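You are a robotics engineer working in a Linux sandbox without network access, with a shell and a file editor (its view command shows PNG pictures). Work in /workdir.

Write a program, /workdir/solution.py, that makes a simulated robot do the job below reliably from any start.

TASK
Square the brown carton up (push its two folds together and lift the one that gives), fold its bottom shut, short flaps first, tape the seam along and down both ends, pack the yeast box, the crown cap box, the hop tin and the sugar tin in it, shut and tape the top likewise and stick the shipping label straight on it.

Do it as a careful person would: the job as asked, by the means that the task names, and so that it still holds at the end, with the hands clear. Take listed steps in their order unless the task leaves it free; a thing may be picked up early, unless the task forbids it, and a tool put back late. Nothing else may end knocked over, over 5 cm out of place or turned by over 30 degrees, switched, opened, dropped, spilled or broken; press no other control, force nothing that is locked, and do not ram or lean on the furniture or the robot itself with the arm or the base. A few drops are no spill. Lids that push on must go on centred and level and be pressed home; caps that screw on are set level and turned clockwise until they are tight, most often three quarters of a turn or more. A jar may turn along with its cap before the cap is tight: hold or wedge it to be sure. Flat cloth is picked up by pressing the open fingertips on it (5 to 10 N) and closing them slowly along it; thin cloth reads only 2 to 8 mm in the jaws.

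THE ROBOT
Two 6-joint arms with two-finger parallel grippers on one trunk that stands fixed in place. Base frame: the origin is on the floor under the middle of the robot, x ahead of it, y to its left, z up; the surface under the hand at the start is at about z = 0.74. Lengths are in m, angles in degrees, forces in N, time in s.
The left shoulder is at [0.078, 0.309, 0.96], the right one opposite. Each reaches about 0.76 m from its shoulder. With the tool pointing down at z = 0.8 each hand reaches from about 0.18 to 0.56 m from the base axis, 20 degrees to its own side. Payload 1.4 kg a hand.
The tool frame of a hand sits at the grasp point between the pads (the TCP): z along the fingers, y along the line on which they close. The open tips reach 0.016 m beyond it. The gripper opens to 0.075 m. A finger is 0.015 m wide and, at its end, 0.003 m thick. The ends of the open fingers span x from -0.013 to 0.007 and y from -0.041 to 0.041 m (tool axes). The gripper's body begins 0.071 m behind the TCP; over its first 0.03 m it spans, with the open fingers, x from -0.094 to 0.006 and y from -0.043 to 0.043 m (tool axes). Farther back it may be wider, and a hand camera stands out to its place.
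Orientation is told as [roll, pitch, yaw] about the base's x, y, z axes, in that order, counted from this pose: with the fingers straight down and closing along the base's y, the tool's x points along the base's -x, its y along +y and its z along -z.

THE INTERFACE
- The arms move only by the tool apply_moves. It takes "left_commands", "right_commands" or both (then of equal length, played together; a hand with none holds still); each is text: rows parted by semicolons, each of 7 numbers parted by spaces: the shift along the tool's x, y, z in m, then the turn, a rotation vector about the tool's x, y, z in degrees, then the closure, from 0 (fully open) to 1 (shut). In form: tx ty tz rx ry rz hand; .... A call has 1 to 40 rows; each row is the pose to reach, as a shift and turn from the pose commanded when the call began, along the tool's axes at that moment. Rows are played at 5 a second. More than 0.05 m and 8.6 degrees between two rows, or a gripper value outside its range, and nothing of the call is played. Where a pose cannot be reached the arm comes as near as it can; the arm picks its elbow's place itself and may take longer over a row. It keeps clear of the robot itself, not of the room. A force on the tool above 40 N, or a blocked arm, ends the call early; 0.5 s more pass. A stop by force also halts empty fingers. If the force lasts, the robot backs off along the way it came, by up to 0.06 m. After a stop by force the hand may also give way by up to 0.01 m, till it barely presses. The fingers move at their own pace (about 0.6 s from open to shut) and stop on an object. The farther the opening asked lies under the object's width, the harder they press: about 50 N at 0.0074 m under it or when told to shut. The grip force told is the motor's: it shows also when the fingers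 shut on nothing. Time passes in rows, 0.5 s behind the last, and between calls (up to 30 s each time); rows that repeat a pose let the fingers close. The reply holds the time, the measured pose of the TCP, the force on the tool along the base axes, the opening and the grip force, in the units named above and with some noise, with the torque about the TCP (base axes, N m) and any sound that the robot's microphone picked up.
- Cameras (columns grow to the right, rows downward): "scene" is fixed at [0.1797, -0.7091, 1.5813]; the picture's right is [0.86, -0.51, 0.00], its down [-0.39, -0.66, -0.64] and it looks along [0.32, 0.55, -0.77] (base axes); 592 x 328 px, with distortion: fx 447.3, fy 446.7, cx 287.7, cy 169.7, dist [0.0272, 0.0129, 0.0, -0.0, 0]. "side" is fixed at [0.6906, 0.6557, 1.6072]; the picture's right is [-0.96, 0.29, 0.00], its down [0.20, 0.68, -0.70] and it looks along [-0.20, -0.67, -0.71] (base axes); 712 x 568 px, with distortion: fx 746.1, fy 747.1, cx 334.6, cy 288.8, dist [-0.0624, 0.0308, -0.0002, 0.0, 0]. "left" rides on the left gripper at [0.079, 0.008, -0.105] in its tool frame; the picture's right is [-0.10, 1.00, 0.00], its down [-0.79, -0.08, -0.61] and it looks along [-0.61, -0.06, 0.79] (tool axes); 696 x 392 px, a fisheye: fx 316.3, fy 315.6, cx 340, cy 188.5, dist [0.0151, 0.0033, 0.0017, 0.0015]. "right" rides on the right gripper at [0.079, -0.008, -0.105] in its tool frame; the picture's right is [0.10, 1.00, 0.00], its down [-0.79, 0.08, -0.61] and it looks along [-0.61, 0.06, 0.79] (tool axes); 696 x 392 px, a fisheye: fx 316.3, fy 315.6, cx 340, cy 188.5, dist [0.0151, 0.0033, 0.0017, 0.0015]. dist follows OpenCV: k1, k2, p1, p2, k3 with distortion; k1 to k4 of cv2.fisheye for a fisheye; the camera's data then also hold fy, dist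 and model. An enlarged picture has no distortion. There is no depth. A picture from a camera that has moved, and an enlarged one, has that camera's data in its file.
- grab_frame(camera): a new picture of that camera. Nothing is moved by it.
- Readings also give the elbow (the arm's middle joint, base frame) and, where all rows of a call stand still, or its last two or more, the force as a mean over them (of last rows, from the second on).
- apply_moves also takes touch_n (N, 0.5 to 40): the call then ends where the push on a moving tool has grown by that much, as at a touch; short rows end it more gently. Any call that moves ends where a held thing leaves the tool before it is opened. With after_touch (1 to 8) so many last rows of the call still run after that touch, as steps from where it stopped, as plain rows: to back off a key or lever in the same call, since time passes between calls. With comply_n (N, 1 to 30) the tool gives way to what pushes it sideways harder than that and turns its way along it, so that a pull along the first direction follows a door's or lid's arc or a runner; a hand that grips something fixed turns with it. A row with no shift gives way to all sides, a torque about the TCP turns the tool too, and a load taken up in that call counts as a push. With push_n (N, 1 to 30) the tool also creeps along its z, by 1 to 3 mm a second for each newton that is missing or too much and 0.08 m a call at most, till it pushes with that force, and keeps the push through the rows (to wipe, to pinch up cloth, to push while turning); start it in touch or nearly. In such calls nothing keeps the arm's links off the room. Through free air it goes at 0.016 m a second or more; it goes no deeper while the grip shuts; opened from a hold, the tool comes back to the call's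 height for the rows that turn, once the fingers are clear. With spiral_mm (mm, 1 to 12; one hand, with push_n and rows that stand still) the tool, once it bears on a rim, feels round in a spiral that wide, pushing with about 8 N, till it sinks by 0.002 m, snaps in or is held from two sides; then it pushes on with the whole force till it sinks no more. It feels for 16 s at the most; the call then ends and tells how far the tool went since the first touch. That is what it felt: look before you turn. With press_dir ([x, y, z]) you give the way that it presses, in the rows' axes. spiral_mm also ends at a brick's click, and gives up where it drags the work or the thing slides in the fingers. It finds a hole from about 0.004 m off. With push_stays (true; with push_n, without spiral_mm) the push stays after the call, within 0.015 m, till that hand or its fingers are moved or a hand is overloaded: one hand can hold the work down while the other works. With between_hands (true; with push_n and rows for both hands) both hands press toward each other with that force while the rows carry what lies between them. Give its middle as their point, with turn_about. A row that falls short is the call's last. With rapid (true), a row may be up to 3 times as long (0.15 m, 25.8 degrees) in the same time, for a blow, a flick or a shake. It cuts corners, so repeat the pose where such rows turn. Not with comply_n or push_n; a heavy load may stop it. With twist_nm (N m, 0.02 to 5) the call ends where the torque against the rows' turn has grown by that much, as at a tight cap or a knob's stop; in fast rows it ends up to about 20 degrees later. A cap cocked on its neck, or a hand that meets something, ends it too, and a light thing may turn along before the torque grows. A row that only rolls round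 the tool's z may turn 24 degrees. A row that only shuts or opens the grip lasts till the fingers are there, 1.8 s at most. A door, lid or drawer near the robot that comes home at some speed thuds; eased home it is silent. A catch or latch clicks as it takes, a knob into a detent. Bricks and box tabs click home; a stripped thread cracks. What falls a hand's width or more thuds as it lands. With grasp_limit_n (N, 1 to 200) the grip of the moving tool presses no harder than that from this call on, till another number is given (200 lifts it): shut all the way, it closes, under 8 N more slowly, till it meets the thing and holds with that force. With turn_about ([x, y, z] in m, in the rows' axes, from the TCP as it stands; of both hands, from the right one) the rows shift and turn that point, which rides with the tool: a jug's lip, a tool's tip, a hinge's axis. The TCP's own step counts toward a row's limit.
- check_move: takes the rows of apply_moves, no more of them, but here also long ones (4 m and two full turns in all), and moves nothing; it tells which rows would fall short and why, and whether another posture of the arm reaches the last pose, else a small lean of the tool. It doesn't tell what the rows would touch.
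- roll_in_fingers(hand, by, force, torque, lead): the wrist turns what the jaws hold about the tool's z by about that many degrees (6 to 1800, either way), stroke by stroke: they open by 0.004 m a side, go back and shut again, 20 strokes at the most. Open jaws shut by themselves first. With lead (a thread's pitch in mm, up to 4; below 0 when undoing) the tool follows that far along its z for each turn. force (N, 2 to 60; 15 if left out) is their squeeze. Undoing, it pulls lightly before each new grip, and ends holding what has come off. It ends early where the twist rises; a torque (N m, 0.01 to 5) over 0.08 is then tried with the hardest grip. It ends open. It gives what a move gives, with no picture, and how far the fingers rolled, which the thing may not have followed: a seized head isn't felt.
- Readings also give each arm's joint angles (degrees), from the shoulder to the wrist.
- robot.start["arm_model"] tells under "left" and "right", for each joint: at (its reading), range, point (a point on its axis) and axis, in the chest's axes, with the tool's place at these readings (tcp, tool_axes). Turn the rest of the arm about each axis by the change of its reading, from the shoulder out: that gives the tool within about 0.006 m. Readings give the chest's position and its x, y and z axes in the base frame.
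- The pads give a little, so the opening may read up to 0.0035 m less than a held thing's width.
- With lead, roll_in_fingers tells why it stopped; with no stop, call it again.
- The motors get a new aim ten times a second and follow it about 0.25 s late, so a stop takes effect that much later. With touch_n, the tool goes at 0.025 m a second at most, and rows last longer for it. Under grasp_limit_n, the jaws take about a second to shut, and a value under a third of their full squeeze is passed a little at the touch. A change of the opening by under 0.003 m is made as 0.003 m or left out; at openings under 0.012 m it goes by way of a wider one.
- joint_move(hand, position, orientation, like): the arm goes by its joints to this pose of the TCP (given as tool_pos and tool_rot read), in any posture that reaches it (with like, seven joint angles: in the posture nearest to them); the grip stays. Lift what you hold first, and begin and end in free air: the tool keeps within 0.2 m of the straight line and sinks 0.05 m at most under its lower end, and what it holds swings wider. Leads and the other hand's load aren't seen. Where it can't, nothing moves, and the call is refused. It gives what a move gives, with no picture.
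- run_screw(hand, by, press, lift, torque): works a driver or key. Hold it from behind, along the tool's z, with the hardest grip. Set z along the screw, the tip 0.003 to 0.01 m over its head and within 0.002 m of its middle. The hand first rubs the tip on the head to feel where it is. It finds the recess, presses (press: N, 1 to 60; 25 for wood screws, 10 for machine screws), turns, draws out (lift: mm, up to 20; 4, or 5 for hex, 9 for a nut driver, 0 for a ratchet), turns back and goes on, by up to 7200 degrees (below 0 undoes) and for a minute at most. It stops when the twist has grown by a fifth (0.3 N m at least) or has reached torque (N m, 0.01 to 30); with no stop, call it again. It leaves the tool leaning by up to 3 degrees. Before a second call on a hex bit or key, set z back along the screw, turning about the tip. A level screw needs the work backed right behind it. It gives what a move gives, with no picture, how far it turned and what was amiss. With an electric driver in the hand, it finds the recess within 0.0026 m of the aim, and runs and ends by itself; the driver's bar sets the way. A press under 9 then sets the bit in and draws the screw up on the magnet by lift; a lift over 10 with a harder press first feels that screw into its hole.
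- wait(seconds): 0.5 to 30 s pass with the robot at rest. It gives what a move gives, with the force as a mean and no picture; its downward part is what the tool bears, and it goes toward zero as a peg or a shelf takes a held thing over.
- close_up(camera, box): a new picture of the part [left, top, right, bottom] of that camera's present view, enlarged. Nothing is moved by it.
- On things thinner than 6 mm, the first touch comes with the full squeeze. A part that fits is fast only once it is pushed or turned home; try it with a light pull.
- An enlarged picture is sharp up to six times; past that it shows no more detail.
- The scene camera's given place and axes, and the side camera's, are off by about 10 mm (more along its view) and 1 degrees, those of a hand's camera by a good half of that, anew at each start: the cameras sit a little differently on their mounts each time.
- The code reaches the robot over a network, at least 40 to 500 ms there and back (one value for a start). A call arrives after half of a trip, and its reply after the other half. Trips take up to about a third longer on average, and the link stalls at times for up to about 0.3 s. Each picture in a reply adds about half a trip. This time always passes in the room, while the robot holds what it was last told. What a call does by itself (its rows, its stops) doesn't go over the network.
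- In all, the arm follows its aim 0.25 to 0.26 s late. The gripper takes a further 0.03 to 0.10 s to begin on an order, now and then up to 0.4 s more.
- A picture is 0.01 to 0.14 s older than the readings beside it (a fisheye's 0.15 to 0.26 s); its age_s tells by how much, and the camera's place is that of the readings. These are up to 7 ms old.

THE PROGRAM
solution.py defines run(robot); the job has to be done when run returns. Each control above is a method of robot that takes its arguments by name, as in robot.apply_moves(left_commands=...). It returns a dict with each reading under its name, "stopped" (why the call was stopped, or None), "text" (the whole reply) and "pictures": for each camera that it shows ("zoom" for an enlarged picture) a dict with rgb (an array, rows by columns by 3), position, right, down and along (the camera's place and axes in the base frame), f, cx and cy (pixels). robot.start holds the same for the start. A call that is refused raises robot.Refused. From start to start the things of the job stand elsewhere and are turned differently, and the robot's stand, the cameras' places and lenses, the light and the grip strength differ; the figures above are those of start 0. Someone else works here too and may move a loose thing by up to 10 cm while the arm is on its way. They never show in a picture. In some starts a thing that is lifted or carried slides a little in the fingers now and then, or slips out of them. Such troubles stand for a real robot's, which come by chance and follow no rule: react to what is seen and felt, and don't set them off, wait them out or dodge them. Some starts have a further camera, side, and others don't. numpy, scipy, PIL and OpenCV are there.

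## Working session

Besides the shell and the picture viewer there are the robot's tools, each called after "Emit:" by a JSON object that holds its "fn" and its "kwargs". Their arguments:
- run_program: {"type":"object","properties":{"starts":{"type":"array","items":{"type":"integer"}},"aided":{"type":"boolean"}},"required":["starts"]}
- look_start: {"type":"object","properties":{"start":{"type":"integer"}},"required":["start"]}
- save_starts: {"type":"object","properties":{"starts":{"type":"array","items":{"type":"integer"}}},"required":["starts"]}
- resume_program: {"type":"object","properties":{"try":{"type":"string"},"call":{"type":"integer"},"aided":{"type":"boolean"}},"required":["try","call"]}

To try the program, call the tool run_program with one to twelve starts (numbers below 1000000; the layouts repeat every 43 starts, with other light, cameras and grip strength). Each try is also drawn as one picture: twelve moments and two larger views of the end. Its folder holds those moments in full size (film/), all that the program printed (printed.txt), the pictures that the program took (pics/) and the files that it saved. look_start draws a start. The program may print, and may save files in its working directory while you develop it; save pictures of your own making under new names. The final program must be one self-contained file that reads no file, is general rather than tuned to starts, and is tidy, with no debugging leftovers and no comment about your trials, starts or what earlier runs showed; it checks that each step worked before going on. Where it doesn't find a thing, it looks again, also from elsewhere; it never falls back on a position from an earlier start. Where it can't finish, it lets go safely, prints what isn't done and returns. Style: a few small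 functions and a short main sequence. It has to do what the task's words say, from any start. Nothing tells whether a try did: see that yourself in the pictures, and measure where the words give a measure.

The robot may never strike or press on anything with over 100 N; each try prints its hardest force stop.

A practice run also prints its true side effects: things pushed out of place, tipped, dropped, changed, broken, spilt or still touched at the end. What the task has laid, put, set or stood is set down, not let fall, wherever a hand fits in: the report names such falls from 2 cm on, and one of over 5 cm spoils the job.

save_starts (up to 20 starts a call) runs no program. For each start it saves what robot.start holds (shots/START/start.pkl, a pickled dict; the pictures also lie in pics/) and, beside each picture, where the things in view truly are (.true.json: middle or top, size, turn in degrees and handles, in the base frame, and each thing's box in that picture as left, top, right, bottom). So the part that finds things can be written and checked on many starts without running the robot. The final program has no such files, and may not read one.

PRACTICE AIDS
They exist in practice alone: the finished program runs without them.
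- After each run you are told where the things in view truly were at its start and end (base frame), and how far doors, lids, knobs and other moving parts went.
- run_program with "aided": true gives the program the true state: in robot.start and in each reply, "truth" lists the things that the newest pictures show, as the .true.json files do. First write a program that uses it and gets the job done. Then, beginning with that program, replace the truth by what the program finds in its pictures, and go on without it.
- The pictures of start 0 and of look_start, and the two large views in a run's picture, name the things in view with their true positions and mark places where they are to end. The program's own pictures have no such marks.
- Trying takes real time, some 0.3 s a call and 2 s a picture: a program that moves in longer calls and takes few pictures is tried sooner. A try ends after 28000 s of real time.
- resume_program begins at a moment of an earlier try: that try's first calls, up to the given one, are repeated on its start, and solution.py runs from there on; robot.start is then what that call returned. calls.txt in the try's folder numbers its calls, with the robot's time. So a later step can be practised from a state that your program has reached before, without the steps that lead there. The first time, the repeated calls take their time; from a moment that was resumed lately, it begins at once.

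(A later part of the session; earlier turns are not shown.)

```bash
cd /workdir; cat src/b_vision.py
```

```text
'## Seeing'
def stated_pose(picture):
    u,_,v=np.linalg.svd(np.c_[picture['right'],picture['down'],picture['along']])
    return shift(*picture['position'])@axes(*(u@v).T)
def above(values,limit,soft=.02):
    """A soft test: 0 well under the limit, 1 well over it."""
    return np.clip((values-limit)/(2*soft)+.5,0,1)
class View:
    """A picture with its camera."""
    def __init__(self,picture,pose,arm=None,q=None):
        self.pose,self.arm,self.q=pose,arm,q;self.inks={}
        self.focal=np.array((picture['f'],picture.get('fy',picture['f'])));self.middle=np.array((picture['cx'],picture['cy']))
        self.lens,self.fisheye=picture.get('dist',(0,0)),picture.get('model')=='fisheye'
        red,green,blue=cv2.split(cv2.GaussianBlur(picture['rgb'].astype(np.float32),(0,0),.7));total=red+green+blue+20
        warm=(red-blue)/total;table=(warm<-.06)&(total>150)
        cast,exposure=np.median(np.append(warm[table],-.16))+.16,np.median(np.append(total[table],320))/.42
        self.tones=warm-np.float32(np.clip(cast,-.04,.04)),(green-(red+blue)/2)/total,total/np.float32(np.clip(exposure,550,1000))
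    def project(self,points,pose=None):
        x,y,z=np.moveaxis(move(inv(self.pose if pose is None else pose),points),-1,0);k=self.lens
        if self.fisheye:
            r=np.hypot(x,y)+1e-12;t=np.arctan2(r,z);scale=t*np.polyval((*k[3::-1],1),t*t)/r
        else:
            z=np.maximum(z,1e-3);scale=np.polyval((k[1],k[0],1),np.minimum((x*x+y*y)/z**2,2))/z
        return np.stack((scale*x,scale*y),-1)*self.focal+self.middle
    def ink(self,colour):
        """How much each pixel looks like that material, from 0 to 1."""
        if colour not in self.inks: self.inks[colour]=np.float32(COLOURS[colour](*self.tones))
        return self.inks[colour]
    def pick(self,colour,pixels):
        u,v=np.float32(np.moveaxis(np.atleast_2d(pixels.reshape(len(pixels),-1,2)),-1,0))
        return cv2.remap(self.ink(colour),u,v,cv2.INTER_LINEAR).reshape(pixels.shape[:-1])
    def see(self,colour,points): return self.pick(colour,self.project(points))
def white(warm,green,light): return above(.085,abs(warm-.02))*above(.05,abs(green))*above(light,.42,.08)
'# Materials by warmth, greenness and lightness.'
COLOURS={
    'warmth':lambda w,g,l:w,
    'table':lambda w,g,l:above(-.055,w,.035)*above(w,-.245)*above(.04,g),
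    'card':lambda w,g,l:above(w,.075,.035)*above(g,-.045,.015)*above(.035,g,.01),
    'tape':lambda w,g,l:above(w,.245)*above(g,-.05,.015)*above(.03,g,.01),
    'red':lambda w,g,l:above(w,.1)*above(-.065,g),
    'green':lambda w,g,l:above(g,.06),
    'yellow':lambda w,g,l:above(w,.22)*above(g,.02,.01),
    'blue':lambda w,g,l:above(-.245,w),
    'paper':lambda w,g,l:white(w,g,l)*above(l,.6,.1),
    'grey':lambda w,g,l:above(.55,l,.1)*above(.08,abs(w))*above(.05,abs(g)),
    'gun':lambda w,g,l:above(w,.1,.04)*above(.03,g),
    'room':lambda w,g,l:above(l,.16,.03)*np.maximum(above(.045,abs(w))*above(.04,abs(g)),above(w,0)*above(-.05,g,.01)),
    'thing':lambda w,g,l:np.maximum.reduce((white(w,g,l),above(-.245,w),above(g,.06),above(w,.1)))}
def blocks(*parts):
    """A shape made of blocks, each given as (pose, half sizes)."""
    return np.array([pose for pose,_ in parts]),np.array([half for _,half in parts])
def drum(pose,radius,half_height): return [(pose@rz(a),(radius*.98,radius*.26,half_height)) for a in range(0,180,30)]
def on_shape(shape,which,where):
    poses,half=shape;return np.einsum('nij,nj->ni',poses[which,:3,:3],where*half[which])+poses[which,:3,3]
def depth(eye,points,shape):
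    """For the ray from the eye through each point: where it meets the shape, as a share of the way to the point (inf: nowhere)."""
    poses,half=shape;start=np.einsum('mi,mij->mj',eye-poses[:,:3,3],poses[:,:3,:3]);way=np.einsum('ni,mij->nmj',points-eye,poses[:,:3,:3])+1e-12
    a,b=(-half-start)/way,(half-start)/way;enter=np.minimum(a,b).max(2)
    return np.where((enter<np.maximum(a,b).min(2))&(enter>0),enter,np.inf).min(1)
def outline(eye,shape,step=.006):
    """Points on the shape's outline as seen from the eye: their block, their place on it (in half sizes) and the way outward."""
    which,where,outward=[],[],[]
    for k,(pose,half) in enumerate(zip(*shape)):
        e=move(inv(pose),eye)
        for a,i,j in np.ndindex(3,2,2):
            corner=np.roll((0.,2*i-1,2*j-1),a);count=int(2*half[a]/step)
            if count and(corner*e>half).sum()==1:
                normal=unit(np.cross(np.eye(3)[a],corner*half-e));which+=[k]*count
                where+=list(corner+np.outer((np.arange(count)+.5)*2/count-1,np.eye(3)[a]))
                outward+=[pose[:3,:3]@normal*np.sign(normal@(corner*half))]*count
    which,where=np.array(which),np.array(where);points=on_shape(shape,which,where)
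    outward=np.array(outward)*np.linalg.norm(points-eye,axis=1)[:,None]
    free=np.all([np.isinf(depth(eye,points+angle*outward,shape)) for angle in(3e-4,.006,.012)],0)
    return which[free],where[free],outward[free]
class Edges:
    """Where a view shows a shape's outline: the steps from the `inner` material to an `outer` one within `reach` pixels."""
    def __init__(self,view,shape,inner,outer,reach):
        which,where,outward=outline(view.pose[:3,3],shape);points=on_shape(shape,which,where);pixels=view.project(points)
        normal=unit(view.project(points+1e-3*outward)-pixels);t=np.arange(-reach-4,reach+4.1,.5);rays=pixels[:,None]+t[:,None]*normal[:,None]
        inside,outside=view.pick(inner,rays),sum(view.pick(colour,rays) for colour in outer)
        before,after=(ndimage.uniform_filter1d(ink,5,axis=1) for ink in(inside,outside));strength=np.minimum(before[:,2:-14],after[:,14:-2])
        best=(strength-.15*abs(t[8:-8])/reach).argmax(1);rows=np.arange(len(best));found=strength[rows,best]>.6
        window=(inside-outside)[rows[:,None],best[:,None]+np.arange(17)];offset=t[best+8]+.25*window.sum(1)
        self.doubts=np.sum(~found&((after[:,len(t)//2-6]>.6)&(after[:,len(t)//2+6]>.6)|(before[:,len(t)//2+6]>.6)))
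        self.view,self.which,self.where,self.normal=view,which[found],where[found],normal[found];self.pixels=(pixels+offset[:,None]*normal)[found]
        self.slack=2+.0012*view.focal[0]/np.linalg.norm(points[found]-view.pose[:3,3],axis=1)
    def misses(self,shape,pose=None):
        return((self.view.project(on_shape(shape,self.which,self.where),pose)-self.pixels)*self.normal).sum(1)
def adjust(misses,x,mean,spread,scale,rounds=3):
    """Robust least squares for the values x, with a prior on each; gives them and how uncertain they are."""
    for _ in range(rounds):
        miss=misses(x);slope=np.array([misses(x+1e-4*step)-miss for step in np.diag(spread)]).T/1e-4
        weight=1/(1+(miss/scale)**2)/(2*scale)**2;cover=np.linalg.inv(slope.T*weight@slope+np.eye(len(x)))
        x=x-spread*(cover@(slope.T@(weight*miss)+(x-mean)/spread))
    return x,spread*np.sqrt(np.diag(cover))
def fit(views,model,guess,spread,inner,outer=('table',),reaches=(24,12,6,3)):
    """Fit the values of a model to its outline in the views: the values, how uncertain each is, and the share of the outline that agrees."""
    x=mean=np.array(guess,float)
    for reach in reaches:
        shape=model(x);edges=[Edges(view,shape,inner,outer,reach) for view in views]
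        def misses(x):
            shape=model(x);return np.concatenate([e.misses(shape) for e in edges])
        x,unsure=adjust(misses,x,mean,np.array(spread,float),reach/3)
    close=abs(misses(x))<np.concatenate([e.slack for e in edges])
    return x,unsure,close.sum()/(len(close)+sum(e.doubts for e in edges)+8)
def grid(xs,ys,headings):
    return np.array(np.meshgrid(xs,ys,headings,indexing='ij')).reshape(3,-1).T
def spread_over(places,points):
    """Points given in a thing's frame on the table, for each of its places (x, y, heading)."""
    (x,y,a),(u,v,z)=places.T[:,:,None],np.asarray(points,float).T
    return np.stack(np.broadcast_arrays(x+u*cos(a)-v*sin(a),y+u*sin(a)+v*cos(a),z+TABLE),-1)
def likeness(views,places,marks):
    """How well each place (x, y, heading) suits a thing. A mark is (material, points in the thing's frame that show it)."""
    scores=[]
    for part in np.array_split(places,len(places)//4000+1):
        points=[spread_over(part,points) for _,points in marks]
        scores.append(np.mean([np.prod([view.see(mark[0],p).mean(1) for mark,p in zip(marks,points)],0)**.5 for view in views],0))
    return np.concatenate(scores)
def likeliest(views,places,marks,count=6):
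    """A few distinct places that suit a thing best."""
    scores=likeness(views,places,marks);found=[]
    while len(found)<count and scores.max()>0:
        found.append(places[scores.argmax()]);scores[np.all(abs(places-found[-1])<(.025,.025,25),1)]=0
    return found
def ring(half_x,half_y,z,count=4):
    """Points round a rectangle."""
    t=np.arange(count)*2/count-1
    return [(k*half_x*u,k*half_y*v,z) for k in(1,-1) for u,v in(*zip(t,[-1]*count),*zip([1]*count,t))]
Table=namedtuple('Table','near far left')
def table_edges(views):
    """The near and the far x of the free table top ahead of the robot, and the y of its left edge."""
    xs,ys=np.arange(.12,.9,.005),np.arange(-.2,.7,.005);points=spread_over(grid(xs,ys,0),[(0,0,0)]).reshape(len(xs),len(ys),3)
    blue,other=(np.sum([view.see(colour,points) for view in views],0) for colour in('table','room'))
    deep=xs[np.sum(blue[:,(ys>0)&(ys<.25)],1)>np.sum(other[:,(ys>0)&(ys<.25)],1)];band=(xs>deep[0]+.03)&(xs<deep[0]+.3)
    beyond=(blue[band].sum(0)<other[band].sum(0))&(ys>.3)
    return Table(deep[0],deep[-1],min(ys[beyond],default=ys[-1]))

'## The things'
class Thing:
    """Something on the table. Its values are x, y, heading and whatever else its shape depends on."""
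    inner,outer,reaches,spread,period='thing',('table',),(12,6,3),(.01,.01,12),360
    values=None
    @property
    def frame(self): return spot(*self.values[:3])
    def find(self,views,table=None):
        """Measure it in the views; if it is not where it was, search near by or the whole table. Tells how well it was seen, 0 if not."""
        def measure(guess):
            values,unsure,agree=fit(views,self.shape,guess,self.spread,self.inner,self.outer,self.reaches)
            agree*=unsure[:2].max()<.004 and unsure[2]<3
            return agree*likeness(views,values[None,:3],self.marks())[0],agree,values
        known=self.values is not None;found=[measure(self.values)] if known else []
        if not known or found[0][1]<.7 or found[0][0]<.03:
            near=np.arange(-.14,.141,.01);places=self.zone(table) if table else self.values[:3]+grid(near,near,self.turns)
            found+=[measure(np.r_[place,self.rest()]) for place in likeliest(views,places,self.marks())]
        score,agree,values=max(found,key=lambda f:f[0],default=(0,0,None))
        if agree<.35 or score<.015: return 0
        self.values=values;return agree
    def rest(self): return ()
class Good(Thing):
    """A box or, if its sides are equal, a tin."""
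    def __init__(self,name,colour,half):
        self.name,self.colour,self.half,self.tin=name,colour,half,half[0]==half[1]
        self.turns=[0] if self.tin else np.arange(-80,90,20);self.spread=(.01,.01,.01 if self.tin else 15);self.period=180
    def zone(self,table): return grid(np.arange(table.near+.01,table.far,.012),np.arange(-.3,table.left,.012),self.turns)
    def shape(self,values):
        middle=spot(*values)@shift(z=self.half[2])
        return blocks(*drum(middle,*self.half[1:])) if self.tin else blocks((middle,self.half))
    def marks(self):
        x,y,z=self.half;k=.7 if self.tin else .85
        return(self.colour,ring(k*x,k*y,z,2)+ring(k*x,k*y,2*z,2)),('thing',[(u*x,0,2*z) for u in(-.6,-.3,0,.3,.6)]),('table',ring(x+.015,y+.015,0,2))
class Gun(Thing):
    """The tape gun, lying on its side. Its origin is the middle of the roller, z the roller's axis; the handle lies along -x."""
    name,inner,reaches,spread,turns='tape gun','gun',(14,7,3),(.02,.02,10),np.arange(-30,31,10)
    LYING,WEIGHT,MIDDLE=shift(z=.029),4.,(-.11,.04,0)
    grip=None
    def zone(self,table): return grid(np.arange(table.near+.05,table.far,.015),np.arange(-.75,-.2,.015),np.arange(-40,110,10))
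    def held(self,frame): return blocks((frame@shift(-.2315,.029),(.0625,.011,.015)),*drum(frame@shift(-.104,.056),.053,.024))
    def shape(self,values): return self.held(spot(*values)@self.LYING)
    def marks(self):
        roll=[(-.104+.044*cos(a),.056+.044*sin(a),.053) for a in range(0,360,45)]
        return('red',[(u,.029,.044) for u in np.linspace(-.28,-.18,6)]),('tape',roll),('red',[(-.104,.056,.055)])
class Label(Thing):
    """The label on its feeder; x points away from its free end."""
    name,inner,outer,turns='label','paper',('grey','table'),np.arange(-30,31,10)
    HEIGHT=.075
    def zone(self,table): return grid(np.arange(table.near+.1,table.far+.1,.012),np.arange(-.6,-.1,.012),np.arange(-50,51,10))
    def shape(self,values): return blocks((spot(*values)@shift(z=self.HEIGHT),(.057,.038,.0002)))
    def feeder(self): return blocks((self.frame@shift(.027,0,self.HEIGHT/2),(.06,.06,self.HEIGHT/2)))
    def marks(self):
        rim=[(u,v,self.HEIGHT) for u in(-.015,.02,.055) for v in(-.048,.048)]+[(.07,v,self.HEIGHT) for v in(-.03,0,.03)]
        return('paper',ring(.048,.03,self.HEIGHT,3)),('grey',rim),*[('table',ring(.12,.1,0,3))]*2
FLAP,SHORT_HINGE,LONG_HINGE=.0855,.0468,.0507
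'# How the carton rests: the pose of its middle (x along the long walls, z toward the flaps being worked on) over its place on the table.'
FLAT=shift(z=.007)@axes((0,1,0),(0,0,1),(1,0,0))
BOTTOM_UP,TOP_DOWN,ON_END,UPRIGHT=shift(z=.136),shift(z=.136)@ry(180),shift(z=.124)@ry(-90),shift(z=.053)
class Carton(Thing):
    """Its further values are the angle between its walls and the folds of the flaps being worked on, in the order -y, +x, +y, -x."""
    name,inner,outer,reaches,turns='carton','card',('table','room'),(28,14,7,3),np.arange(-30,31,7.5)
    stance,other_flaps=FLAT,0
    @property
    def spread(self): return(.02,.02,8,*[.01]*5) if self.stance is FLAT else(.02,.02,8,8,12,12,12,12)
    @property
    def height(self): return self.stance[2,3]+LONG_HINGE+.002
    def rest(self): return(2,0,0,0,0) if self.values is None else self.values[3:]
    def zone(self,table=None): return grid(np.arange(.25,.65,.02),np.arange(-.45,.3,.02),np.arange(-45,46,7.5)+(0 if self.values is None else self.values[2]))
    def slant(self,shear):
        """The middle of the long wall on the +y side."""
        return .085*np.array((-cos(shear),sin(shear),0))
    def shape(self,values):
        frame,shear=spot(*values[:3])@self.stance,values[3];slant=self.slant(shear);parts=[]
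        for i,(middle,facing) in enumerate(((-slant,0),((.12,0,0),180-shear),(slant,180),((-.12,0,0),-shear))):
            wall=frame@shift(*middle)@rz(facing)@shift(y=-.002);length,height=((.12,LONG_HINGE),(.085,SHORT_HINGE))[i%2]
            parts.append((wall,(length,.002,height)))
            parts+=[(wall@shift(z=k*height)@rx(-k*fold)@shift(z=k*FLAP/2),(length-.004,.002,FLAP/2)) for k,fold in((1,values[4+i]),(-1,self.other_flaps))]
        return blocks(*parts)
    def marks(self):
        poses,half=shape=self.shape(np.r_[0,0,0,self.rest()]);which=np.repeat(np.arange(12),2)
        card=on_shape(shape,which,np.tile(((.7,0,.6),(-.7,0,-.6)),(12,1)))-(0,0,TABLE)
        return('card',card),('table',ring(*abs(card[:,:2]).max(0)+.055,0))
    def hinge(self,i):
        """The frame on the hinge of flap i: it folds toward y."""
        return self.frame@self.stance@rz(90*i)@shift(0,*((-.087,LONG_HINGE),(-.122,SHORT_HINGE))[i%2])

'## Calibration'
FINGERTIPS=np.array(((.005,-.039,.016),(.005,.039,.016)))
def fingertips(views):
    """The pixels of the open fingertips: the tops of what stays dark in all these views of a hand's camera."""
    coloured=np.max([np.hypot(w,g)*(l>.1)+(l>.55) for w,g,l in(view.tones for view in views)],0)>.1;found=[]
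    for u,v in np.int32(views[0].project(FINGERTIPS,views[0].arm.mount)):
        parts=ndimage.label(ndimage.binary_opening(~coloured[v-50:v+80,u-60:u+60]))[0]
        y,x=np.nonzero(parts==np.bincount(parts[-1])[1:].argmax()+1);top=y<y.min()+4
        found.append((x[top].mean()+u-60,y[top].mean()+v-51.7))
    return np.array(found)
def calibrate(body,views,carton):
    """Find what the readings miss, and where the flat carton lies, from views of it; gives the share of its outline that agrees."""
    stated=stated_pose(body.robot.start['pictures']['scene']);own={arm:[view for view in views if view.arm is arm] for arm in body.arms}
    tips={arm:fingertips(own[arm]) for arm in body.arms};place=likeliest(views,carton.zone(),carton.marks(),1)
    need(place,'the carton was not found')
    x=mean=np.r_[place[0],ERROR_MEAN,ERROR_MEAN,np.zeros(6)];spread=np.r_[.03,.03,8,ERROR_SPREAD,ERROR_SPREAD,.01,.01,.02,[DEG]*3]
    def assume(x):
        body.left.correct(x[3:21]);body.right.correct(x[21:39]);body.scene=stated@nudge(x[39:])
        for view in views: view.pose=view.arm.camera(view.q) if view.arm else body.scene
        carton.values=np.r_[x[:3],carton.rest()];return carton.shape(carton.values)
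    def misses(x):
        shape=assume(x);fingers=[own[arm][0].project(FINGERTIPS,arm.mount@nudge(arm.errors[6:12]))-tips[arm] for arm in body.arms]
        return np.concatenate([e.misses(shape) for e in edges]+[np.ravel(fingers)]*10)
    for reach in(45,30,15,8,4):
        shape=assume(x);edges=[Edges(view,shape,'card',('table',),reach) for view in views]
        x=adjust(misses,x,mean,spread,reach/3)[0]
    shape=assume(x);close=sum(np.sum(abs(e.misses(shape))<2) for e in edges)
    return close/(sum(len(e.which)+e.doubts for e in edges)+10)
```

```bash
cd /workdir; cat src/c_survey.py src/d_goods.py src/e_square.py
```

```text
'## Looking round'
'# Places (x, y, z) and turns (roll, pitch, yaw) of the left hand; the right hand mirrors them.'
SURVEY=((.27,.3,1.,0,-8,0),(.4,.3,.97,0,-10,0),(.36,.16,.89,-10,5,-25),(.33,.27,.89,-30,5,10),(.34,.28,.9,-15,-45,-75),(.31,.4,.9,20,-45,-60),(.27,.21,.9,35,-45,-45),(.27,.15,1.05,10,-15,-75))
WATCH=(.29,.26,1.07,20,-35,-75)
OVERLOOK=((.27,.3,1.02,0,-12,0),(.38,.36,1.,0,-18,15),(.36,.24,1.06,0,-28,-25),WATCH)
'# Points on the outside of an open hand, in its own frame.'
HAND_POINTS=[(x,k*y,z) for k in(1,-1) for x,y,z in((.007,.041,.016),(-.013,.041,.016),(.007,.047,-.02),(-.05,.047,-.025),(.006,.05,-.07),(-.094,.05,-.065),(.06,.015,-.095),(.1,.02,-.095),(.1,.02,-.13),(-.094,.04,-.17),(.005,.04,-.17))]
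def mirrored(arm,x,y,z,roll,pitch,yaw): return shift(x,arm.side*y,z)@rz(arm.side*yaw)@ry(pitch)@rx(arm.side*roll)@DOWN
def distance(points,shape):
    """How far the nearest of the points is from the shape."""
    poses,half=shape;off=abs(np.einsum('nmi,mij->nmj',np.asarray(points)[:,None]-poses[:,:3,3],poses[:,:3,:3]))-half
    return(np.linalg.norm(np.maximum(off,0),axis=2)+np.minimum(off.max(2),0)).min()
def joined(*shapes): return tuple(np.concatenate(part) for part in zip(*shapes))
class Job(Body):
    """The robot, and what it knows of the things on the table."""
    def __init__(self,robot):
        super().__init__(robot);self.carton,self.gun,self.label=Carton(),Gun(),Label();self.table=self.gun_home=None
        self.goods=[Good('yeast box','blue',(.0425,.025,.015)),Good('crown cap box','red',(.04,.026,.02)),Good('hop tin','green',(.027,.027,.02)),Good('sugar tin','yellow',(.025,.025,.019))]
        self.loose=[self.carton,self.gun,self.label,*self.goods]
    def bench(self,x,y,heading=0):
        """A working place, shifted to suit the table's near and left edges."""
        return spot(x+np.clip(self.table.near-.29,-.03,.045),y+np.interp(self.table.left,(.38,.51,.56),(-.06,-.017,.008)),heading)
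    def middle(self,x,y,heading=0):
        """A working place for which the arms have little reach to spare."""
        return spot(x+np.clip(self.table.near-.29,-.025,.01),y,heading)
    def clutter(self,*but):
        """The robot's stand, the back of the table and all that lies on it, as one shape."""
        fixed=blocks((shift(self.table.far,0,TABLE)@ry(20)@shift(.1,0,.15),(.1,1,.15)),(shift(0,0,TABLE),(.178,1,.117)))
        return joined(fixed,*[thing.feeder() if thing is self.label else thing.shape(thing.values) for thing in self.loose if thing not in but])
    def stayed(self,thing,*cameras):
        """Look at a thing again, with the named cameras first, and measure it; tells whether it is still about where it was."""
        was=thing.frame;need(thing.find(self.look(*cameras)) or thing.find(self.look()),f'the {thing.name} was not found again')
        return all(apart(was,thing.frame)<(.012,6))
    def hover(self,thing,ways,*cameras):
        """Take the hands to a thing, and follow it if it has been moved in the meantime."""
        for _ in range(4):
            self.go(ways(),hold=1)
            if self.stayed(thing,*cameras): return
        raise Trouble(f'the {thing.name} does not stay in its place')
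    def watch(self,*arms):
        """Stand hands aside, with their cameras on the carton."""
        ways={arm:(mirrored(arm,*WATCH),0) for arm in arms or self.arms}
        if any(apart(arm.aim,M)[0]>.01 for arm,(M,_) in ways.items()): self.go(ways,hold=1)
    def inspect(self):
        """Stand both hands aside and measure the carton."""
        self.watch();self.stayed(self.carton);return self.carton
def look_round(job,postures):
    views=[]
    for posture in postures:
        job.go({arm:(mirrored(arm,*posture),0) for arm in job.arms},hold=1);views+=job.look('left','right')
    return views+job.look('scene')
def find_all(job,views):
    """Find all loose things, each in the views of the hand on its side; gives those that were not seen."""
    far={thing:job.right if thing in job.goods else None if thing is job.carton else job.left for thing in job.loose}
    return [thing for thing in job.loose if not thing.find([view for view in views if not view.arm or view.arm is not far[thing]],job.table)]
def survey(job):
    """Look round with both hands, calibrate on the flat carton and find everything."""
    views=look_round(job,SURVEY);need(calibrate(job,views,job.carton)>.8,'the carton was not seen clearly')
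    job.table=table_edges([view for view in views if view.arm])
    missing=find_all(job,views) and find_all(job,views+look_round(job,OVERLOOK))
    need(not missing,'not found: '+', '.join(thing.name for thing in missing));job.gun_home=job.gun.frame
'## The goods'
'# Where each good goes in the carton: across the seam, and up. The tins stand on the boxes, clear of the short flaps.'
SLOTS={'yeast box':(.033,.007),'crown cap box':(-.033,.007),'hop tin':(.033,.037),'sugar tin':(-.033,.047)}
UPRIGHT_GRIP=[(0,0)]
ANY_GRIP=[(pitch,roll) for pitch in(0,-15,15,-30,30,-45) for roll in(0,-10,10,-20,20)]
def over(arm,M,z=.88):
    """The way to a pose, up over the things on the table and down again."""
    now=arm.aim;return [raised(now,max(0,z-now[2,3])),raised(M,max(0,z-M[2,3])),M]
def roominess(arm,clutter,M,lift=.07):
    """How comfortably an open hand can come down to M: over 0 if its joints and the things round it allow that."""
    ease=arm.ease(M,raised(M,lift))-1;points=move(M,HAND_POINTS)
    return ease/1000 if ease<0 else min(ease/1000,.012,distance(points,clutter)-.001,3*(points[:,2].min()-TABLE))
def grip_on(good,yaw,pitch=0,roll=0):
    """A pose of the hand in the good's frame."""
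    return tip((0,0,2*good.half[2]-.021+.04*abs(sin(roll))/2),rz(yaw)@ry(pitch)@rx(roll)@DOWN,(-.003,0,.016))
def best_grip(job,good,leans):
    """The angles of the most comfortable grip on a good; None if there is none."""
    clutter=job.clutter(good);grips=[(yaw,*lean) for yaw in range(0,360,15 if good.tin else 180) for lean in leans]
    room={grip:roominess(job.left,clutter,good.frame@grip_on(good,*grip)) for grip in grips}
    return max((grip for grip in grips if room[grip]>0),key=lambda grip:room[grip]-(abs(grip[1])+4*abs(grip[2]))/6000,default=None)
def rake(job,good):
    """Draw a good that is out of reach nearer: one fingertip lies on its top, as far in as it can, and the other hangs before it."""
    arm=job.left;clutter=job.clutter(good);height=2*good.half[2];top=move(good.frame,(0,0,height));back=shoulder(1)-top;bearing=np.arctan2(back[1],back[0])/DEG
    def way(degrees): return np.array((cos(degrees),sin(degrees),0))
    def pads():
        for off,lean,k in product(np.arange(0,.04,.003),(45,50,55,60),(1,-1)):
            gap=(height-.006)/sin(lean);M=tip(top+off*way(bearing),rz(bearing)@ry(lean)@rz(90*k)@DOWN,(-.003,k*gap/2,.016))
            if arm.ease(M,raised(M,.03))>1 and distance(move(M,[(x,-k*gap/2,.016) for x in(-.01,.005)]),good.shape(good.values))>.005: yield M,gap
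    M,gap=next(pads(),(None,0));need(gap and np.linalg.norm(back)>.5,f'there is no way to grip the {good.name}');log('rake',gap,mm(move(inv(good.frame),M[:3,3])),M[:3,2])
    pull=max((.1*way(bearing+aside) for aside in(0,-25,25,-50,50)),key=lambda d:min(.05,distance([top+t*d-(0,0,height) for t in(.5,1)],clutter)))
    job.go({arm:[(pose,1-gap/.075) for pose in over(arm,raised(M,.03))]},hold=1)
    if not job.stayed(good,'left'): return
    job.go({arm:[M,*[arm.loaded(shift(*t*pull)@M,(0,0,-3)) for t in(0,.5,1)]]},speed=.05);snap('raked',at=top+pull,rad=.12)
    job.go({arm:raised(arm.pose,.08)},hold=1);good.values[:2]+=pull[:2];job.stayed(good,'left')
def take(job,good,leans):
    """Grip a good with the left hand, drawing it nearer first if need be; gives the hand's pose in its frame."""
    arm=job.left
    for _ in range(6):
        angles=best_grip(job,good,leans);log('grip',good.name,angles)
        if angles is None: rake(job,good);continue
        grip=grip_on(good,*angles);job.go({arm:[(M,0) for M in over(arm,good.frame@raised(grip,.07))]},hold=1)
        if not job.stayed(good,'left'): continue
        job.go({arm:good.frame@grip},speed=.1,hold=1)
        if abs(job.grip(arm,20)-2*good.half[1])<.006: return tip(grip[:3,3],grip_on(good,*angles[:2]),(0,0,0))
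        job.go({arm:[(None,0),None,raised(arm.aim,.07)]},grasp_limit_n=200)
    raise Trouble(f'the {good.name} could not be gripped')
def in_store(job,good,place):
    """Whether a good at that place is clear of the work on the carton, and well on the table."""
    x,y,_=move(spot(*place),ring(*good.half[:2],0,1) if not good.tin else ring(.023,.023,0,1)).T
    return job.bench(0,.26)[1,3]<y.min() and y.max()<job.table.left-.012 and x.min()>job.table.near+.005
def store(job,good):
    """Set a good aside, where the left hand can later take it from straight above."""
    arm=job.left;grip=take(job,good,ANY_GRIP);clutter=job.clutter(good)
    def suits(place):
        roomy=in_store(job,good,place) and distance(move(spot(*place),ring(*good.half[:2],.005)),clutter)>.026
        return roomy and min(roominess(arm,clutter,spot(*place)@G) for G in(grip,grip_on(good,0)))>.004
    places=grid(np.arange(max(.28,job.table.near+.035),.6,.015),job.table.left-np.arange(.035,.3,.015),np.arange(0,360,30))
    place=next(filter(suits,sorted(places,key=lambda p:p[0]+1.5*abs(p[1]-.46))),None)
    need(place is not None,f'there is no room for the {good.name}');M=spot(*place)@grip
    job.go({arm:over(arm,raised(M,.02),TABLE+.085)});job.go({arm:M},speed=.08,hold=1);need(arm.gap>.03,f'the {good.name} slipped')
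    job.go({arm:[(None,0),None,raised(M,.07)]},hold=1,grasp_limit_n=200);good.values=place;job.stayed(good,'left')
def clear_bench(job):
    """Set aside the goods that lie in the way or far off; on a narrow table, set all of them close together."""
    job.watch(job.right);narrow=(job.table.left-job.bench(0,.26)[1,3])*(.6-job.table.near)<.06
    for good in sorted(job.goods,key=lambda good:np.linalg.norm(good.values[:2]-shoulder(1)[:2])):
        if narrow or not in_store(job,good,good.values) or best_grip(job,good,UPRIGHT_GRIP) is None: store(job,good)
'## Squaring the carton up'
def clear_of_table(poses,grip,corners,gap):
    """The hand's poses, raised till the corners of what it holds by `grip` clear the table."""
    return [raised(M,max(0,TABLE+gap-move(M@inv(grip),corners)[:,2].min())) for M in poses]
def slide_flat(job):
    """Slide the flat carton to the middle of the bench under two fingertips."""
    carton,goal=job.carton,job.bench(.42,.025)
    def finger(arm):
        poses=[tip((x,arm.side*y,.013),rx(-arm.side*lean)@ry(-pitch)@DOWN) for y in(.155,.12) for x in(0,-.05) for lean in(10,18) for pitch in(0,15)]
        return max(poses,key=lambda P:min(12,arm.ease(carton.frame@raised(P,.04),carton.frame@P,goal@P)))
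    for _ in range(3):
        job.hover(carton,lambda:{arm:[(M,1) for M in over(arm,carton.frame@raised(finger(arm),.05))] for arm in job.arms})
        if all(apart(carton.frame,goal)<(.02,5)): return
        start,fingers=carton.frame,{arm:finger(arm) for arm in job.arms}
        job.go({arm:[start@P,*[arm.loaded(between(start,goal,t)@P,(0,0,-4)) for t in(0,.5,1)]] for arm,P in fingers.items()},speed=.06,spin=20,hold=1)
        job.go({arm:raised(arm.pose,.05) for arm in job.arms});carton.values[:3]=*goal[:2,3],0;job.stayed(carton)
    raise Trouble('the carton did not slide to the middle')
def lift_fold(job):
    """Push the right fold against the left hand, lift it and pinch it; gives the hand's pose in the flat carton's frame."""
    left,right,carton=job.left,job.right,job.carton;stop=tip((-.02,.213,.002),rx(-12)@DOWN@rz(90))
    def tilted(angle): return carton.frame@shift(y=.205)@rx(-angle)@shift(y=-.205)
    def hook(angle,depth): return tip(move(tilted(angle),(-.02,depth-.205,.001)),carton.frame@rx(-25)@rz(60)@ry(-90)@rz(-90)@DOWN,(0,-.02,.016))
    job.hover(carton,lambda:{left:(carton.frame@shift(0,.005,.05)@stop,0),right:[raised(right.aim,.02),(raised(hook(0,-.025),.06),.5)]})
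    job.go({left:left.loaded(carton.frame@stop,(0,0,-1)),right:hook(0,-.018)},speed=.08)
    job.go({right:[raised(hook(0,depth),-.004) for depth in(-.012,.025)]},speed=.04,hold=1)
    job.go({right:[hook(angle,.025+.0006*angle) for angle in range(5,26,5)]},speed=.1,hold=1)
    job.go({right:(right.aim@shift(y=-.014),1)},speed=.03,hold=3,grasp_limit_n=200)
    need(right.gap>.005,'the fold was missed');return inv(tilted(25))@right.aim
def stand_up(job):
    """Stand the flat carton on its top flaps, held by its right fold."""
    left,right,carton=job.left,job.right,job.carton;grip=lift_fold(job);place=job.bench(.367,-.01,90)
    end=shift(*place[:2,3],TABLE+.1355)@ry(90)@shift(z=-.007)@grip
    job.go({left:[shift(0,.02,.08)@left.aim,mirrored(left,*WATCH)]})
    way=clear_of_table([between(right.aim,end,t) for t in np.linspace(0,1,11)],grip,ring(.1355,.205,0,1),.025)
    job.go({right:way+[raised(end,.003)]},speed=.1,spin=30,hold=1)
    job.go({right:(None,.8)},hold=2);need(job.grip(right)>.005,'the carton slipped')
    carton.stance,carton.values=BOTTOM_UP,np.r_[place[:2,3],90,178,0,0,0,0];job.stayed(carton)
def strip(job,arm,edge):
    """Feel for the long flap, which stands a little proud of the other layer, draw it aside and grip it farther down."""
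    frame,k,lift=job.carton.frame,arm.side,-.004
    def at(along,out,up): return shift(*frame[:3,:3]@(k*along,k*out,up+lift))@edge
    for _ in range(14):
        job.go({arm:[(None,.7),at(0,0,0),None,(None,1)]},speed=.08,hold=2)
        if not .001<arm.gap<.006: lift+=.002 if arm.gap>.003 else -.003;continue
        job.go({arm:[at(0,.005,0),(at(0,.011,0),.825)]},speed=.03,hold=1)
        job.go({arm:[at(0,.013,-.02),at(.06,.005,-.04)]},speed=.05,hold=1)
        job.go({arm:(at(.06,0,-.04),1)},hold=2)
        if .001<arm.gap<.006: return
        job.go({arm:[(None,.7),at(.06,0,.01),at(0,0,.01)]},speed=.1);lift-=.003
    raise Trouble('the layers of the carton did not part')
def part_layers(job):
    """Take one long flap of the flat, standing carton in each hand."""
    left,right,frame=job.left,job.right,job.carton.frame
    def edge(arm,along,up,lean): return frame@tip((arm.side*along,arm.side*.004,.2715+up),leaning(arm.side*lean,0,180))
    job.go({left:[(edge(left,.145,.03,25),.3),edge(left,.065,.02,25)]});strip(job,left,edge(left,.065,0,25))
    job.go({right:[(None,.5),None,edge(right,.185,-.025,45),edge(right,.065,-.006,30)]},speed=.12);strip(job,right,edge(right,.065,0,30))
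    job.carton.values[3]=180
def take_walls(job):
    """Take one long flap of the open carton in each hand."""
    carton=job.carton;x,y=carton.slant(carton.values[3])[:2]
    grips={arm:carton.frame@tip(arm.side*np.array((x+.04,y+.002,0))+(0,0,.24),leaning(arm.side*27,0,180)) for arm in job.arms}
    job.go({arm:[(raised(M,.05),.3),M] for arm,M in grips.items()},hold=1);job.go({arm:(None,1) for arm in job.arms},hold=2)
    need(all(.001<arm.gap<.006 for arm in job.arms),'a long flap was missed')
def pull_walls(job,shear):
    """With a long flap in each hand, shear the carton that far, let the creases set, and let go at square."""
    carton=job.carton;frame,start=carton.frame,carton.values[3];grips={arm:inv(frame)@arm.aim for arm in job.arms}
    def held(arm,angle):
        return frame@shift(y=-.0001*(start-angle))@rz(.2*max(0,90-angle))@shift(*arm.side*(carton.slant(angle)-carton.slant(start)))@grips[arm]
    job.go({arm:[held(arm,angle) for angle in np.linspace(start,shear,14)[1:]] for arm in job.arms},speed=.12);job.wait(20)
    job.go({arm:[held(arm,angle) for angle in np.linspace(shear,90,5)[1:]] for arm in job.arms},speed=.12,hold=1)
    job.go({arm:[(None,.5),None,raised(arm.aim@shift(z=-.03),.03)] for arm in job.arms})
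    carton.values[:4]=*move(frame,(0,-.0001*(start-90),0))[:2],carton.values[2],90
def square_up(job):
    """Stand the carton bottom up and pull its walls past square, so far that they spring back to square."""
    carton,past=job.carton,45
    if carton.stance is FLAT: slide_flat(job);stand_up(job);part_layers(job)
    else: job.inspect();take_walls(job)
    for _ in range(3):
        pull_walls(job,90-past);off=job.inspect().values[3]-90
        if abs(off)<4: return
        past=past+off if past*off>0 else 40*np.sign(off)
        take_walls(job)
    raise Trouble('the carton is not square')
```

```bash
cd /workdir; cat src/f_flaps.py src/g_tape.py
```

```text
'## The flaps'
def on_flap(hinge,M,angle): return tip(move(hinge,(0,.066*sin(angle),.066*cos(angle))),M,(0,0,.012))
def fold(job,hands,start,end,force,back,seconds=8):
    """Push two opposite flaps over with shut fingertips, in step, let the creases set and draw back.

    `hands` gives each arm's hinge and the axes of its tool; the axes may depend on the angle."""
    def at(arm,angle): hinge,M=hands[arm];return on_flap(hinge,M(angle) if callable(M) else M,angle)
    def push(arm,angle,newtons): return arm.loaded(at(arm,angle),newtons*hands[arm][0][:3,:3]@(0,cos(angle),-sin(angle)))
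    def reached(arm): return np.arctan2(*move(inv(hands[arm][0])@arm.pose,(0,0,.012))[1:])/DEG
    job.go({arm:[(raised(at(arm,start),.05),1),at(arm,start),at(arm,max(start,-18))] for arm in hands},grasp_limit_n=200);was,more=-99,0
    while more<5 and(behind:=[arm for arm in hands if reached(arm)<end-6]):
        now=np.mean([reached(arm) for arm in behind]);more+=1.5*(now-was<5);was=now;log('   fold',[round(reached(a)) for a in hands],more)
        job.go({arm:push(arm,min(now+22,end),force*np.clip((now+26)/35,.2,1)+more) for arm in behind},speed=.12,hold=1)
    least=min(map(reached,hands));job.wait(seconds);log('   folded',[round(reached(a)) for a in hands]);snap('fold')
    job.go({arm:[at(arm,angle) for angle in np.linspace(reached(arm),back,4)]+[raised(at(arm,back),.05)] for arm in hands},speed=.15)
    need(least>end-12,'a flap would not fold')
def splay_long_flaps(job):
    """Bend the long flaps a little outward, so that the short ones pass between them."""
    carton=job.inspect()
    hands={arm:(carton.hinge(1-arm.side)@rz(180),carton.frame@leaning(36*arm.side,0,90+90*arm.side)) for arm in job.arms}
    fold(job,hands,-20,35,4.5,-15,.5);carton.values[[4,6]]=-16
def fold_short_flaps(job):
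    carton=job.inspect();frame=carton.frame
    def steep(k): return lambda angle:frame@leaning(k*np.interp(angle,(100,150),(32,22)),0,90+90*k)
    fold(job,{arm:(carton.hinge(2-arm.side),steep(arm.side)) for arm in job.arms},-34,152,4.5,45);carton.values[[5,7]]=95
def turn_carton(job,goal):
    """Bring the open carton to a place, pinched by a long flap."""
    for _ in range(4):
        carton=job.inspect();start=carton.frame;lift=.002 if carton.stance is UPRIGHT else .02
        if all(apart(start,goal)<(.015,5)): return
        way=[raised(between(start,goal,t),lift) for t in np.linspace(0,1,5)]
        flaps=[inv(start)@carton.hinge(i)@rx(-carton.values[4+i]) for i in(0,2)]
        grips=[(arm,flap@tip((.02*np.sign(lean),0,.064),leaning(lean,0,yaw))) for arm in job.arms for flap in flaps for yaw in(0,180) for lean in range(-40,41,10)]
        arm,grip=max(grips,key=lambda g:g[0].ease(*[raised(F@g[1],z) for F in way[::2] for z in(0,.025)]));log('turn',arm.name,mm(grip[:3,3]),grip[:3,2])
        job.go({arm:[(raised(start@grip,.045),.15),start@grip]},hold=1);need(job.grip(arm)>.001,'a long flap was missed')
        job.go({arm:[F@grip for F in way]+[goal@grip]},speed=.1,spin=30,hold=1)
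        job.go({arm:[(None,.4),None,raised(goal@grip,.045)]});carton.values[:3]=*goal[:2,3],heading(goal)%360
    raise Trouble('the carton did not come to its place')
def fold_long_flaps(job):
    """Turn the seam toward the robot and crease the long flaps; they stay about half open."""
    turn_carton(job,job.middle(.43,.03,165));carton=job.carton
    hands={job.left:(carton.hinge(0),carton.frame@leaning(20,-32,180)),job.right:(carton.hinge(2),carton.frame@leaning(15,35,180))}
    fold(job,hands,min(*carton.values[[4,6]],0)-28,86,7,20);carton.values[[4,6]]=53
    need(min(job.inspect().values[[4,6]])>35,'the long flaps did not stay folded')

'## Turning the carton over'
def lay_on_end(job):
    """Squeeze the long walls between the fingertips, which hold only if they stand nearly square, and lay the carton on its end."""
    carton=job.carton;start,end=carton.frame@shift(z=.138),job.middle(.46,0)@shift(z=.124)@ry(90)
    way=clear_of_table([between(start,end,t) for t in np.linspace(0,1,10)],np.eye(4),[(x,0,z) for x in(-.124,.124) for z in(-.138,.051)],.012)
    def grip(arm,lean,pitch,roll):
        k=arm.side;return tip((0,k*.089,0),ry(-pitch)@axes((0,-k*sin(lean),cos(lean)),(-k,0,0),(0,-k*cos(lean),-sin(lean)))@rz(roll))
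    angles=[(lean,pitch,roll) for lean in(10,13,16) for pitch in range(30,91,10) for roll in(0,180)]
    best={arm:max(angles,key=lambda a:min(6,arm.ease(*[P@grip(arm,*a) for P in way],wrist=2))-a[0]/3-a[2]/900) for arm in job.arms};grips={arm:grip(arm,*best[arm]) for arm in job.arms};log('flip',*best.values())
    def squeeze(poses,gap=0,force=0):
        return {arm:[(arm.loaded(P@shift(y=arm.side*gap)@G,P[:3,:3]@(0,-arm.side*force,0)),.15 if arm is job.left else 1) for P in poses] for arm,G in grips.items()}
    job.go(squeeze([raised(start,.06)],.08));job.go(squeeze([start],.02));job.go(squeeze([start]),speed=.06);job.go(squeeze([start],0,8),speed=.06,hold=1)
    job.go(squeeze(way+[end],0,8),speed=.1,spin=25,hold=1);snap('flip');job.go(squeeze([end]),speed=.06);job.go(squeeze([end],.025),speed=.1)
    job.go({arm:shift(-.03,.03*arm.side,.12)@arm.aim for arm in job.arms});carton.stance,carton.values[:3]=ON_END,(*end[:2,3],0)
def set_upright(job):
    """Pinch a long flap and swing the carton from its end on to its taped bottom."""
    arm,carton=job.left,job.carton;goal=job.bench(.39,.04,90);start=carton.frame@ON_END
    grip=shift(0,-.087,LONG_HINGE)@rx(-carton.values[4])@tip((.03,0,.056),ry(22)@DOWN)
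    job.go({job.right:mirrored(job.right,.3,.33,.97,0,-25,0),arm:(start@shift(.025,0,.045)@grip,.3)},hold=1);job.go({arm:start@grip},speed=.1,hold=1)
    need(job.grip(arm)>.001,'a long flap was missed');corners=ring(.124,.089,-.053,1)+ring(.124,.089,.136,1)
    way=clear_of_table([between(start@grip,goal@UPRIGHT@grip,t) for t in np.linspace(0,1,13)],grip,corners,.02)
    job.go({arm:way},speed=.12,spin=30,hold=1);job.go({arm:goal@UPRIGHT@grip},speed=.05,hold=1)
    job.go({arm:[(None,.4),None,goal@UPRIGHT@shift(.02,0,.06)@grip]});carton.stance,carton.values[:3]=UPRIGHT,(*goal[:2,3],90)
def turn_over(job):
    carton=job.carton
    if carton.stance is BOTTOM_UP: carton.stance,carton.other_flaps,carton.values[2:]=TOP_DOWN,90,(carton.values[2]-180,180-carton.values[3],0,0,0,0)
    if job.inspect().stance is TOP_DOWN: lay_on_end(job)
    if job.inspect().stance is ON_END: set_upright(job)
    turn_carton(job,job.bench(.39,.04,90))
'## The tape gun'
'# Grips on the handle: the first ones suit the gun where it lies at first, the last one suits taping.'
FETCHING_GRIPS=[shift(-.19,.029,-.006)@ry(-pitch)@DOWN for pitch in(35,25,15)]
TAPING_GRIP=shift(-.188,.029,-.004)@ry(-15)@rz(180)@DOWN
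def carrying(job,G,force=(0,0,0)):
    """The right hand's aim for the gun to be at G, its roller pushing with that force."""
    return job.right.loaded(G@job.gun.grip,force,G[:3,3],((0,0,Gun.WEIGHT),move(G,Gun.MIDDLE)))
def take_gun(job,grip):
    arm,gun=job.right,job.gun
    job.hover(gun,lambda:{arm:[(M,.2) for M in over(arm,raised(gun.frame@Gun.LYING@grip,.09))]},'right');G=gun.frame@Gun.LYING
    job.go({arm:[raised(G@grip,.03),G@grip]},speed=.08,hold=1);need(.015<job.grip(arm)<.028,'the handle of the tape gun was missed');gun.grip=grip
    snap('gripped','right');job.go({arm:[carrying(job,raised(G,z)) for z in(.01,.1)]},speed=.08,hold=1)
def lay_gun(job,place):
    arm,gun,G=job.right,job.gun,place@Gun.LYING;M=G@gun.grip
    job.go({arm:[carrying(job,raised(G,z)) for z in(.1,.02)]},hold=1);job.go({arm:[carrying(job,G),M]},speed=.05,hold=1)
    job.go({arm:[(None,.2),None,raised(M,.1)]},hold=1);gun.grip,gun.values=None,np.r_[place[:2,3],heading(place)];job.stayed(gun,'right')
def fetching_grip(job):
    clutter=job.clutter(job.gun);return max(FETCHING_GRIPS,key=lambda grip:roominess(job.right,clutter,job.gun_home@Gun.LYING@grip))
def park_gun(job):
    """Lay the gun where the right hand can take it with either grip, clear of the work."""
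    clutter,fetching=job.clutter(job.gun,job.carton),fetching_grip(job);rim=((-.294,.018,0),(-.294,.04,0),(-.14,.095,0),(-.07,.1,0),(.012,.03,0),(.012,-.017,0))
    def room(place):
        G=spot(*place)@Gun.LYING;points=move(G,rim);hands=[G@grip for grip in(fetching,TAPING_GRIP)]
        gaps=job.bench(0,-.225)[1,3]-points[:,1].max(),points[:,1].min()-job.gun_home[1,3]+.085,move(G,Gun.MIDDLE)[0]-job.table.near-.03
        return min(job.right.ease(*hands,*[raised(M,.1) for M in hands])/500,*gaps,distance(np.vstack([points,*[move(M,HAND_POINTS) for M in hands]]),clutter))
    place=max(grid(np.arange(.33,.56,.02),np.arange(-.46,-.24,.02),np.arange(30,91,7.5)),key=room);log('park',place,room(place))
    need(room(place)>0,'there is no room to turn the tape gun');take_gun(job,fetching);job.gun_home=job.gun.frame;lay_gun(job,spot(*place))
def return_gun(job):
    if any(apart(job.gun.frame,job.gun_home)>(.02,10)): take_gun(job,fetching_grip(job));lay_gun(job,job.gun_home)
    need(all(apart(job.gun.frame,job.gun_home)<(.03,15)),'the tape gun is not back in its place')

'## Taping'
def over_seam(along,z,slope):
    """The gun in the carton's frame: its roller is at that place, and its handle rises at that slope."""
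    return shift(along,0,z)@axes((-cos(slope),0,-sin(slope)),(-sin(slope),0,cos(slope)),(0,1,0))
def hold_shut(job):
    """Press both long flaps down with the open fingertips of the left hand."""
    arm,carton=job.left,job.carton
    def press(z,force): return arm.loaded(carton.frame@tip((.075,0,carton.height+z),leaning(35,0,180)),(0,0,-force))
    job.go({arm:[(press(.09,0),.05),press(.055,0)]},hold=1)
    job.go({arm:[(press(.04,4),.05),(press(.028,12),.25),(press(.014,14),.38),(press(0,17),.45)]},speed=.05,hold=2)
    carton.values[[4,6]]=90;job.stayed(carton,'left','scene')
def run_tape(job):
    """Lay one strip up the far end, along the seam and down the near end, and cut it."""
    left,right,F,H=job.left,job.right,job.carton.frame,job.carton.height;low=H-.044
    def gun(along,z,slope,ahead=0,down=0): return carrying(job,F@over_seam(along,z,slope),F[:3,:3]@(ahead,0,-down))
    def roller(): return(inv(F)@right.pose@inv(job.gun.grip))[:3,3]
    def roll(*way,speed=.05,hold=1):
        job.heard=[];job.go({right:[gun(*point) for point in way]},speed=speed,hold=hold);log('   roller',mm(roller()-(0,0,H)),job.heard);return job.heard
    aside=shift(0,-.1,.02)@F@over_seam(-.17,H+.01,85);lying=job.gun.frame@Gun.LYING;halfway=placed((.45,-.22,TABLE+H+.075),between(lying,aside,.5))
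    job.go({right:[carrying(job,halfway),carrying(job,aside),gun(-.165,H,85),gun(-.16,low,85)]},hold=1);snap('far','right');snap('far','left')
    roll((-.125,low,85));wall=roller()[0]
    heard=roll((wall,low,85,4),(wall,low,85,8),hold=2)+roll((wall,H,85,8))
    need(heard.count('rip')>1,'the tape did not stick to the far end')
    roll((wall,H,83),(wall-.005,H+.025,80),(-.1,H+.025,80),(-.1,H,80),speed=.08);top=roller()[2]
    roll((-.1,top,80,1,4),(-.09,top,80,1,8),(-.06,top,80,1,8),hold=2);snap('top')
    beside=F@tip((0,-.068,H),leaning(8,-18,180))
    job.go({left:[left.pose,shift(-.01,.01,.02)@left.pose]},speed=.08);job.go({left:(shift(*F[:3,:3]@(.06,-.02,.03))@beside,1)})
    job.go({left:[raised(beside,.02),beside,left.loaded(beside,(0,0,-14))]},speed=.1,hold=1)
    need('rip' in roll((.03,top,55,1,8),(.11,top,40,1,8),speed=.06),'the tape did not stick to the seam')
    heard=roll((.115,top,38),(.15,top+.003,35),(.15,H-.012,35),speed=.08)+roll((.125,H-.012,35));wall=roller()[0]
    job.go({right:gun(wall,H-.015,35,-5),left:left.loaded(beside,F[:3,:3]@(3,0,-18))},speed=.06,hold=1)
    heard+=roll((wall,H-.02,35,-9),(wall,low,35,-9),speed=.04,hold=2);snap('near')
    for slope in(44,52,60):
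        if 'snap' in roll((wall,low,slope,-8,1),speed=.04,hold=2): break
    job.go({right:[gun(.145,low,55),gun(.18,H+.04,55)],left:left.loaded(beside,(0,0,-15))},speed=.1)
    job.go({right:[carrying(job,F@shift(y=.16)@over_seam(.1,H+.06,55)),carrying(job,halfway)]})
    job.go({left:[left.pose,shift(0,.02,.05)@left.pose]})
def check_tape(job):
    """The seam and the near end have to be more orange than the card beside them."""
    carton=job.carton;F,H=carton.frame,carton.height
    job.go({job.left:(F@tip((.15,-.02,H+.07),leaning(30,-10,180)),0)},hold=1);job.stayed(carton,'left','scene');view,=job.look('left')
    strip=np.array([(x,0,H) for x in np.linspace(-.11,.11,8)]+[(.124,0,H-z) for z in(.012,.03)])
    middle,sides=([view.see('warmth',move(carton.frame,strip+(0,k*y,0))) for k in(1,-1)] for y in(.01,.045))
    log('tape',np.mean(middle,0)-np.mean(sides,0));need(min(np.mean(middle,0)-np.mean(sides,0))>.04,'the tape does not lie all along the seam')
def tape_seam(job):
    if abs(job.gun.values[2]-heading(job.gun_home))<15: park_gun(job)
    job.inspect();hold_shut(job);take_gun(job,TAPING_GRIP);run_tape(job);lay_gun(job,job.gun.frame);check_tape(job)
```

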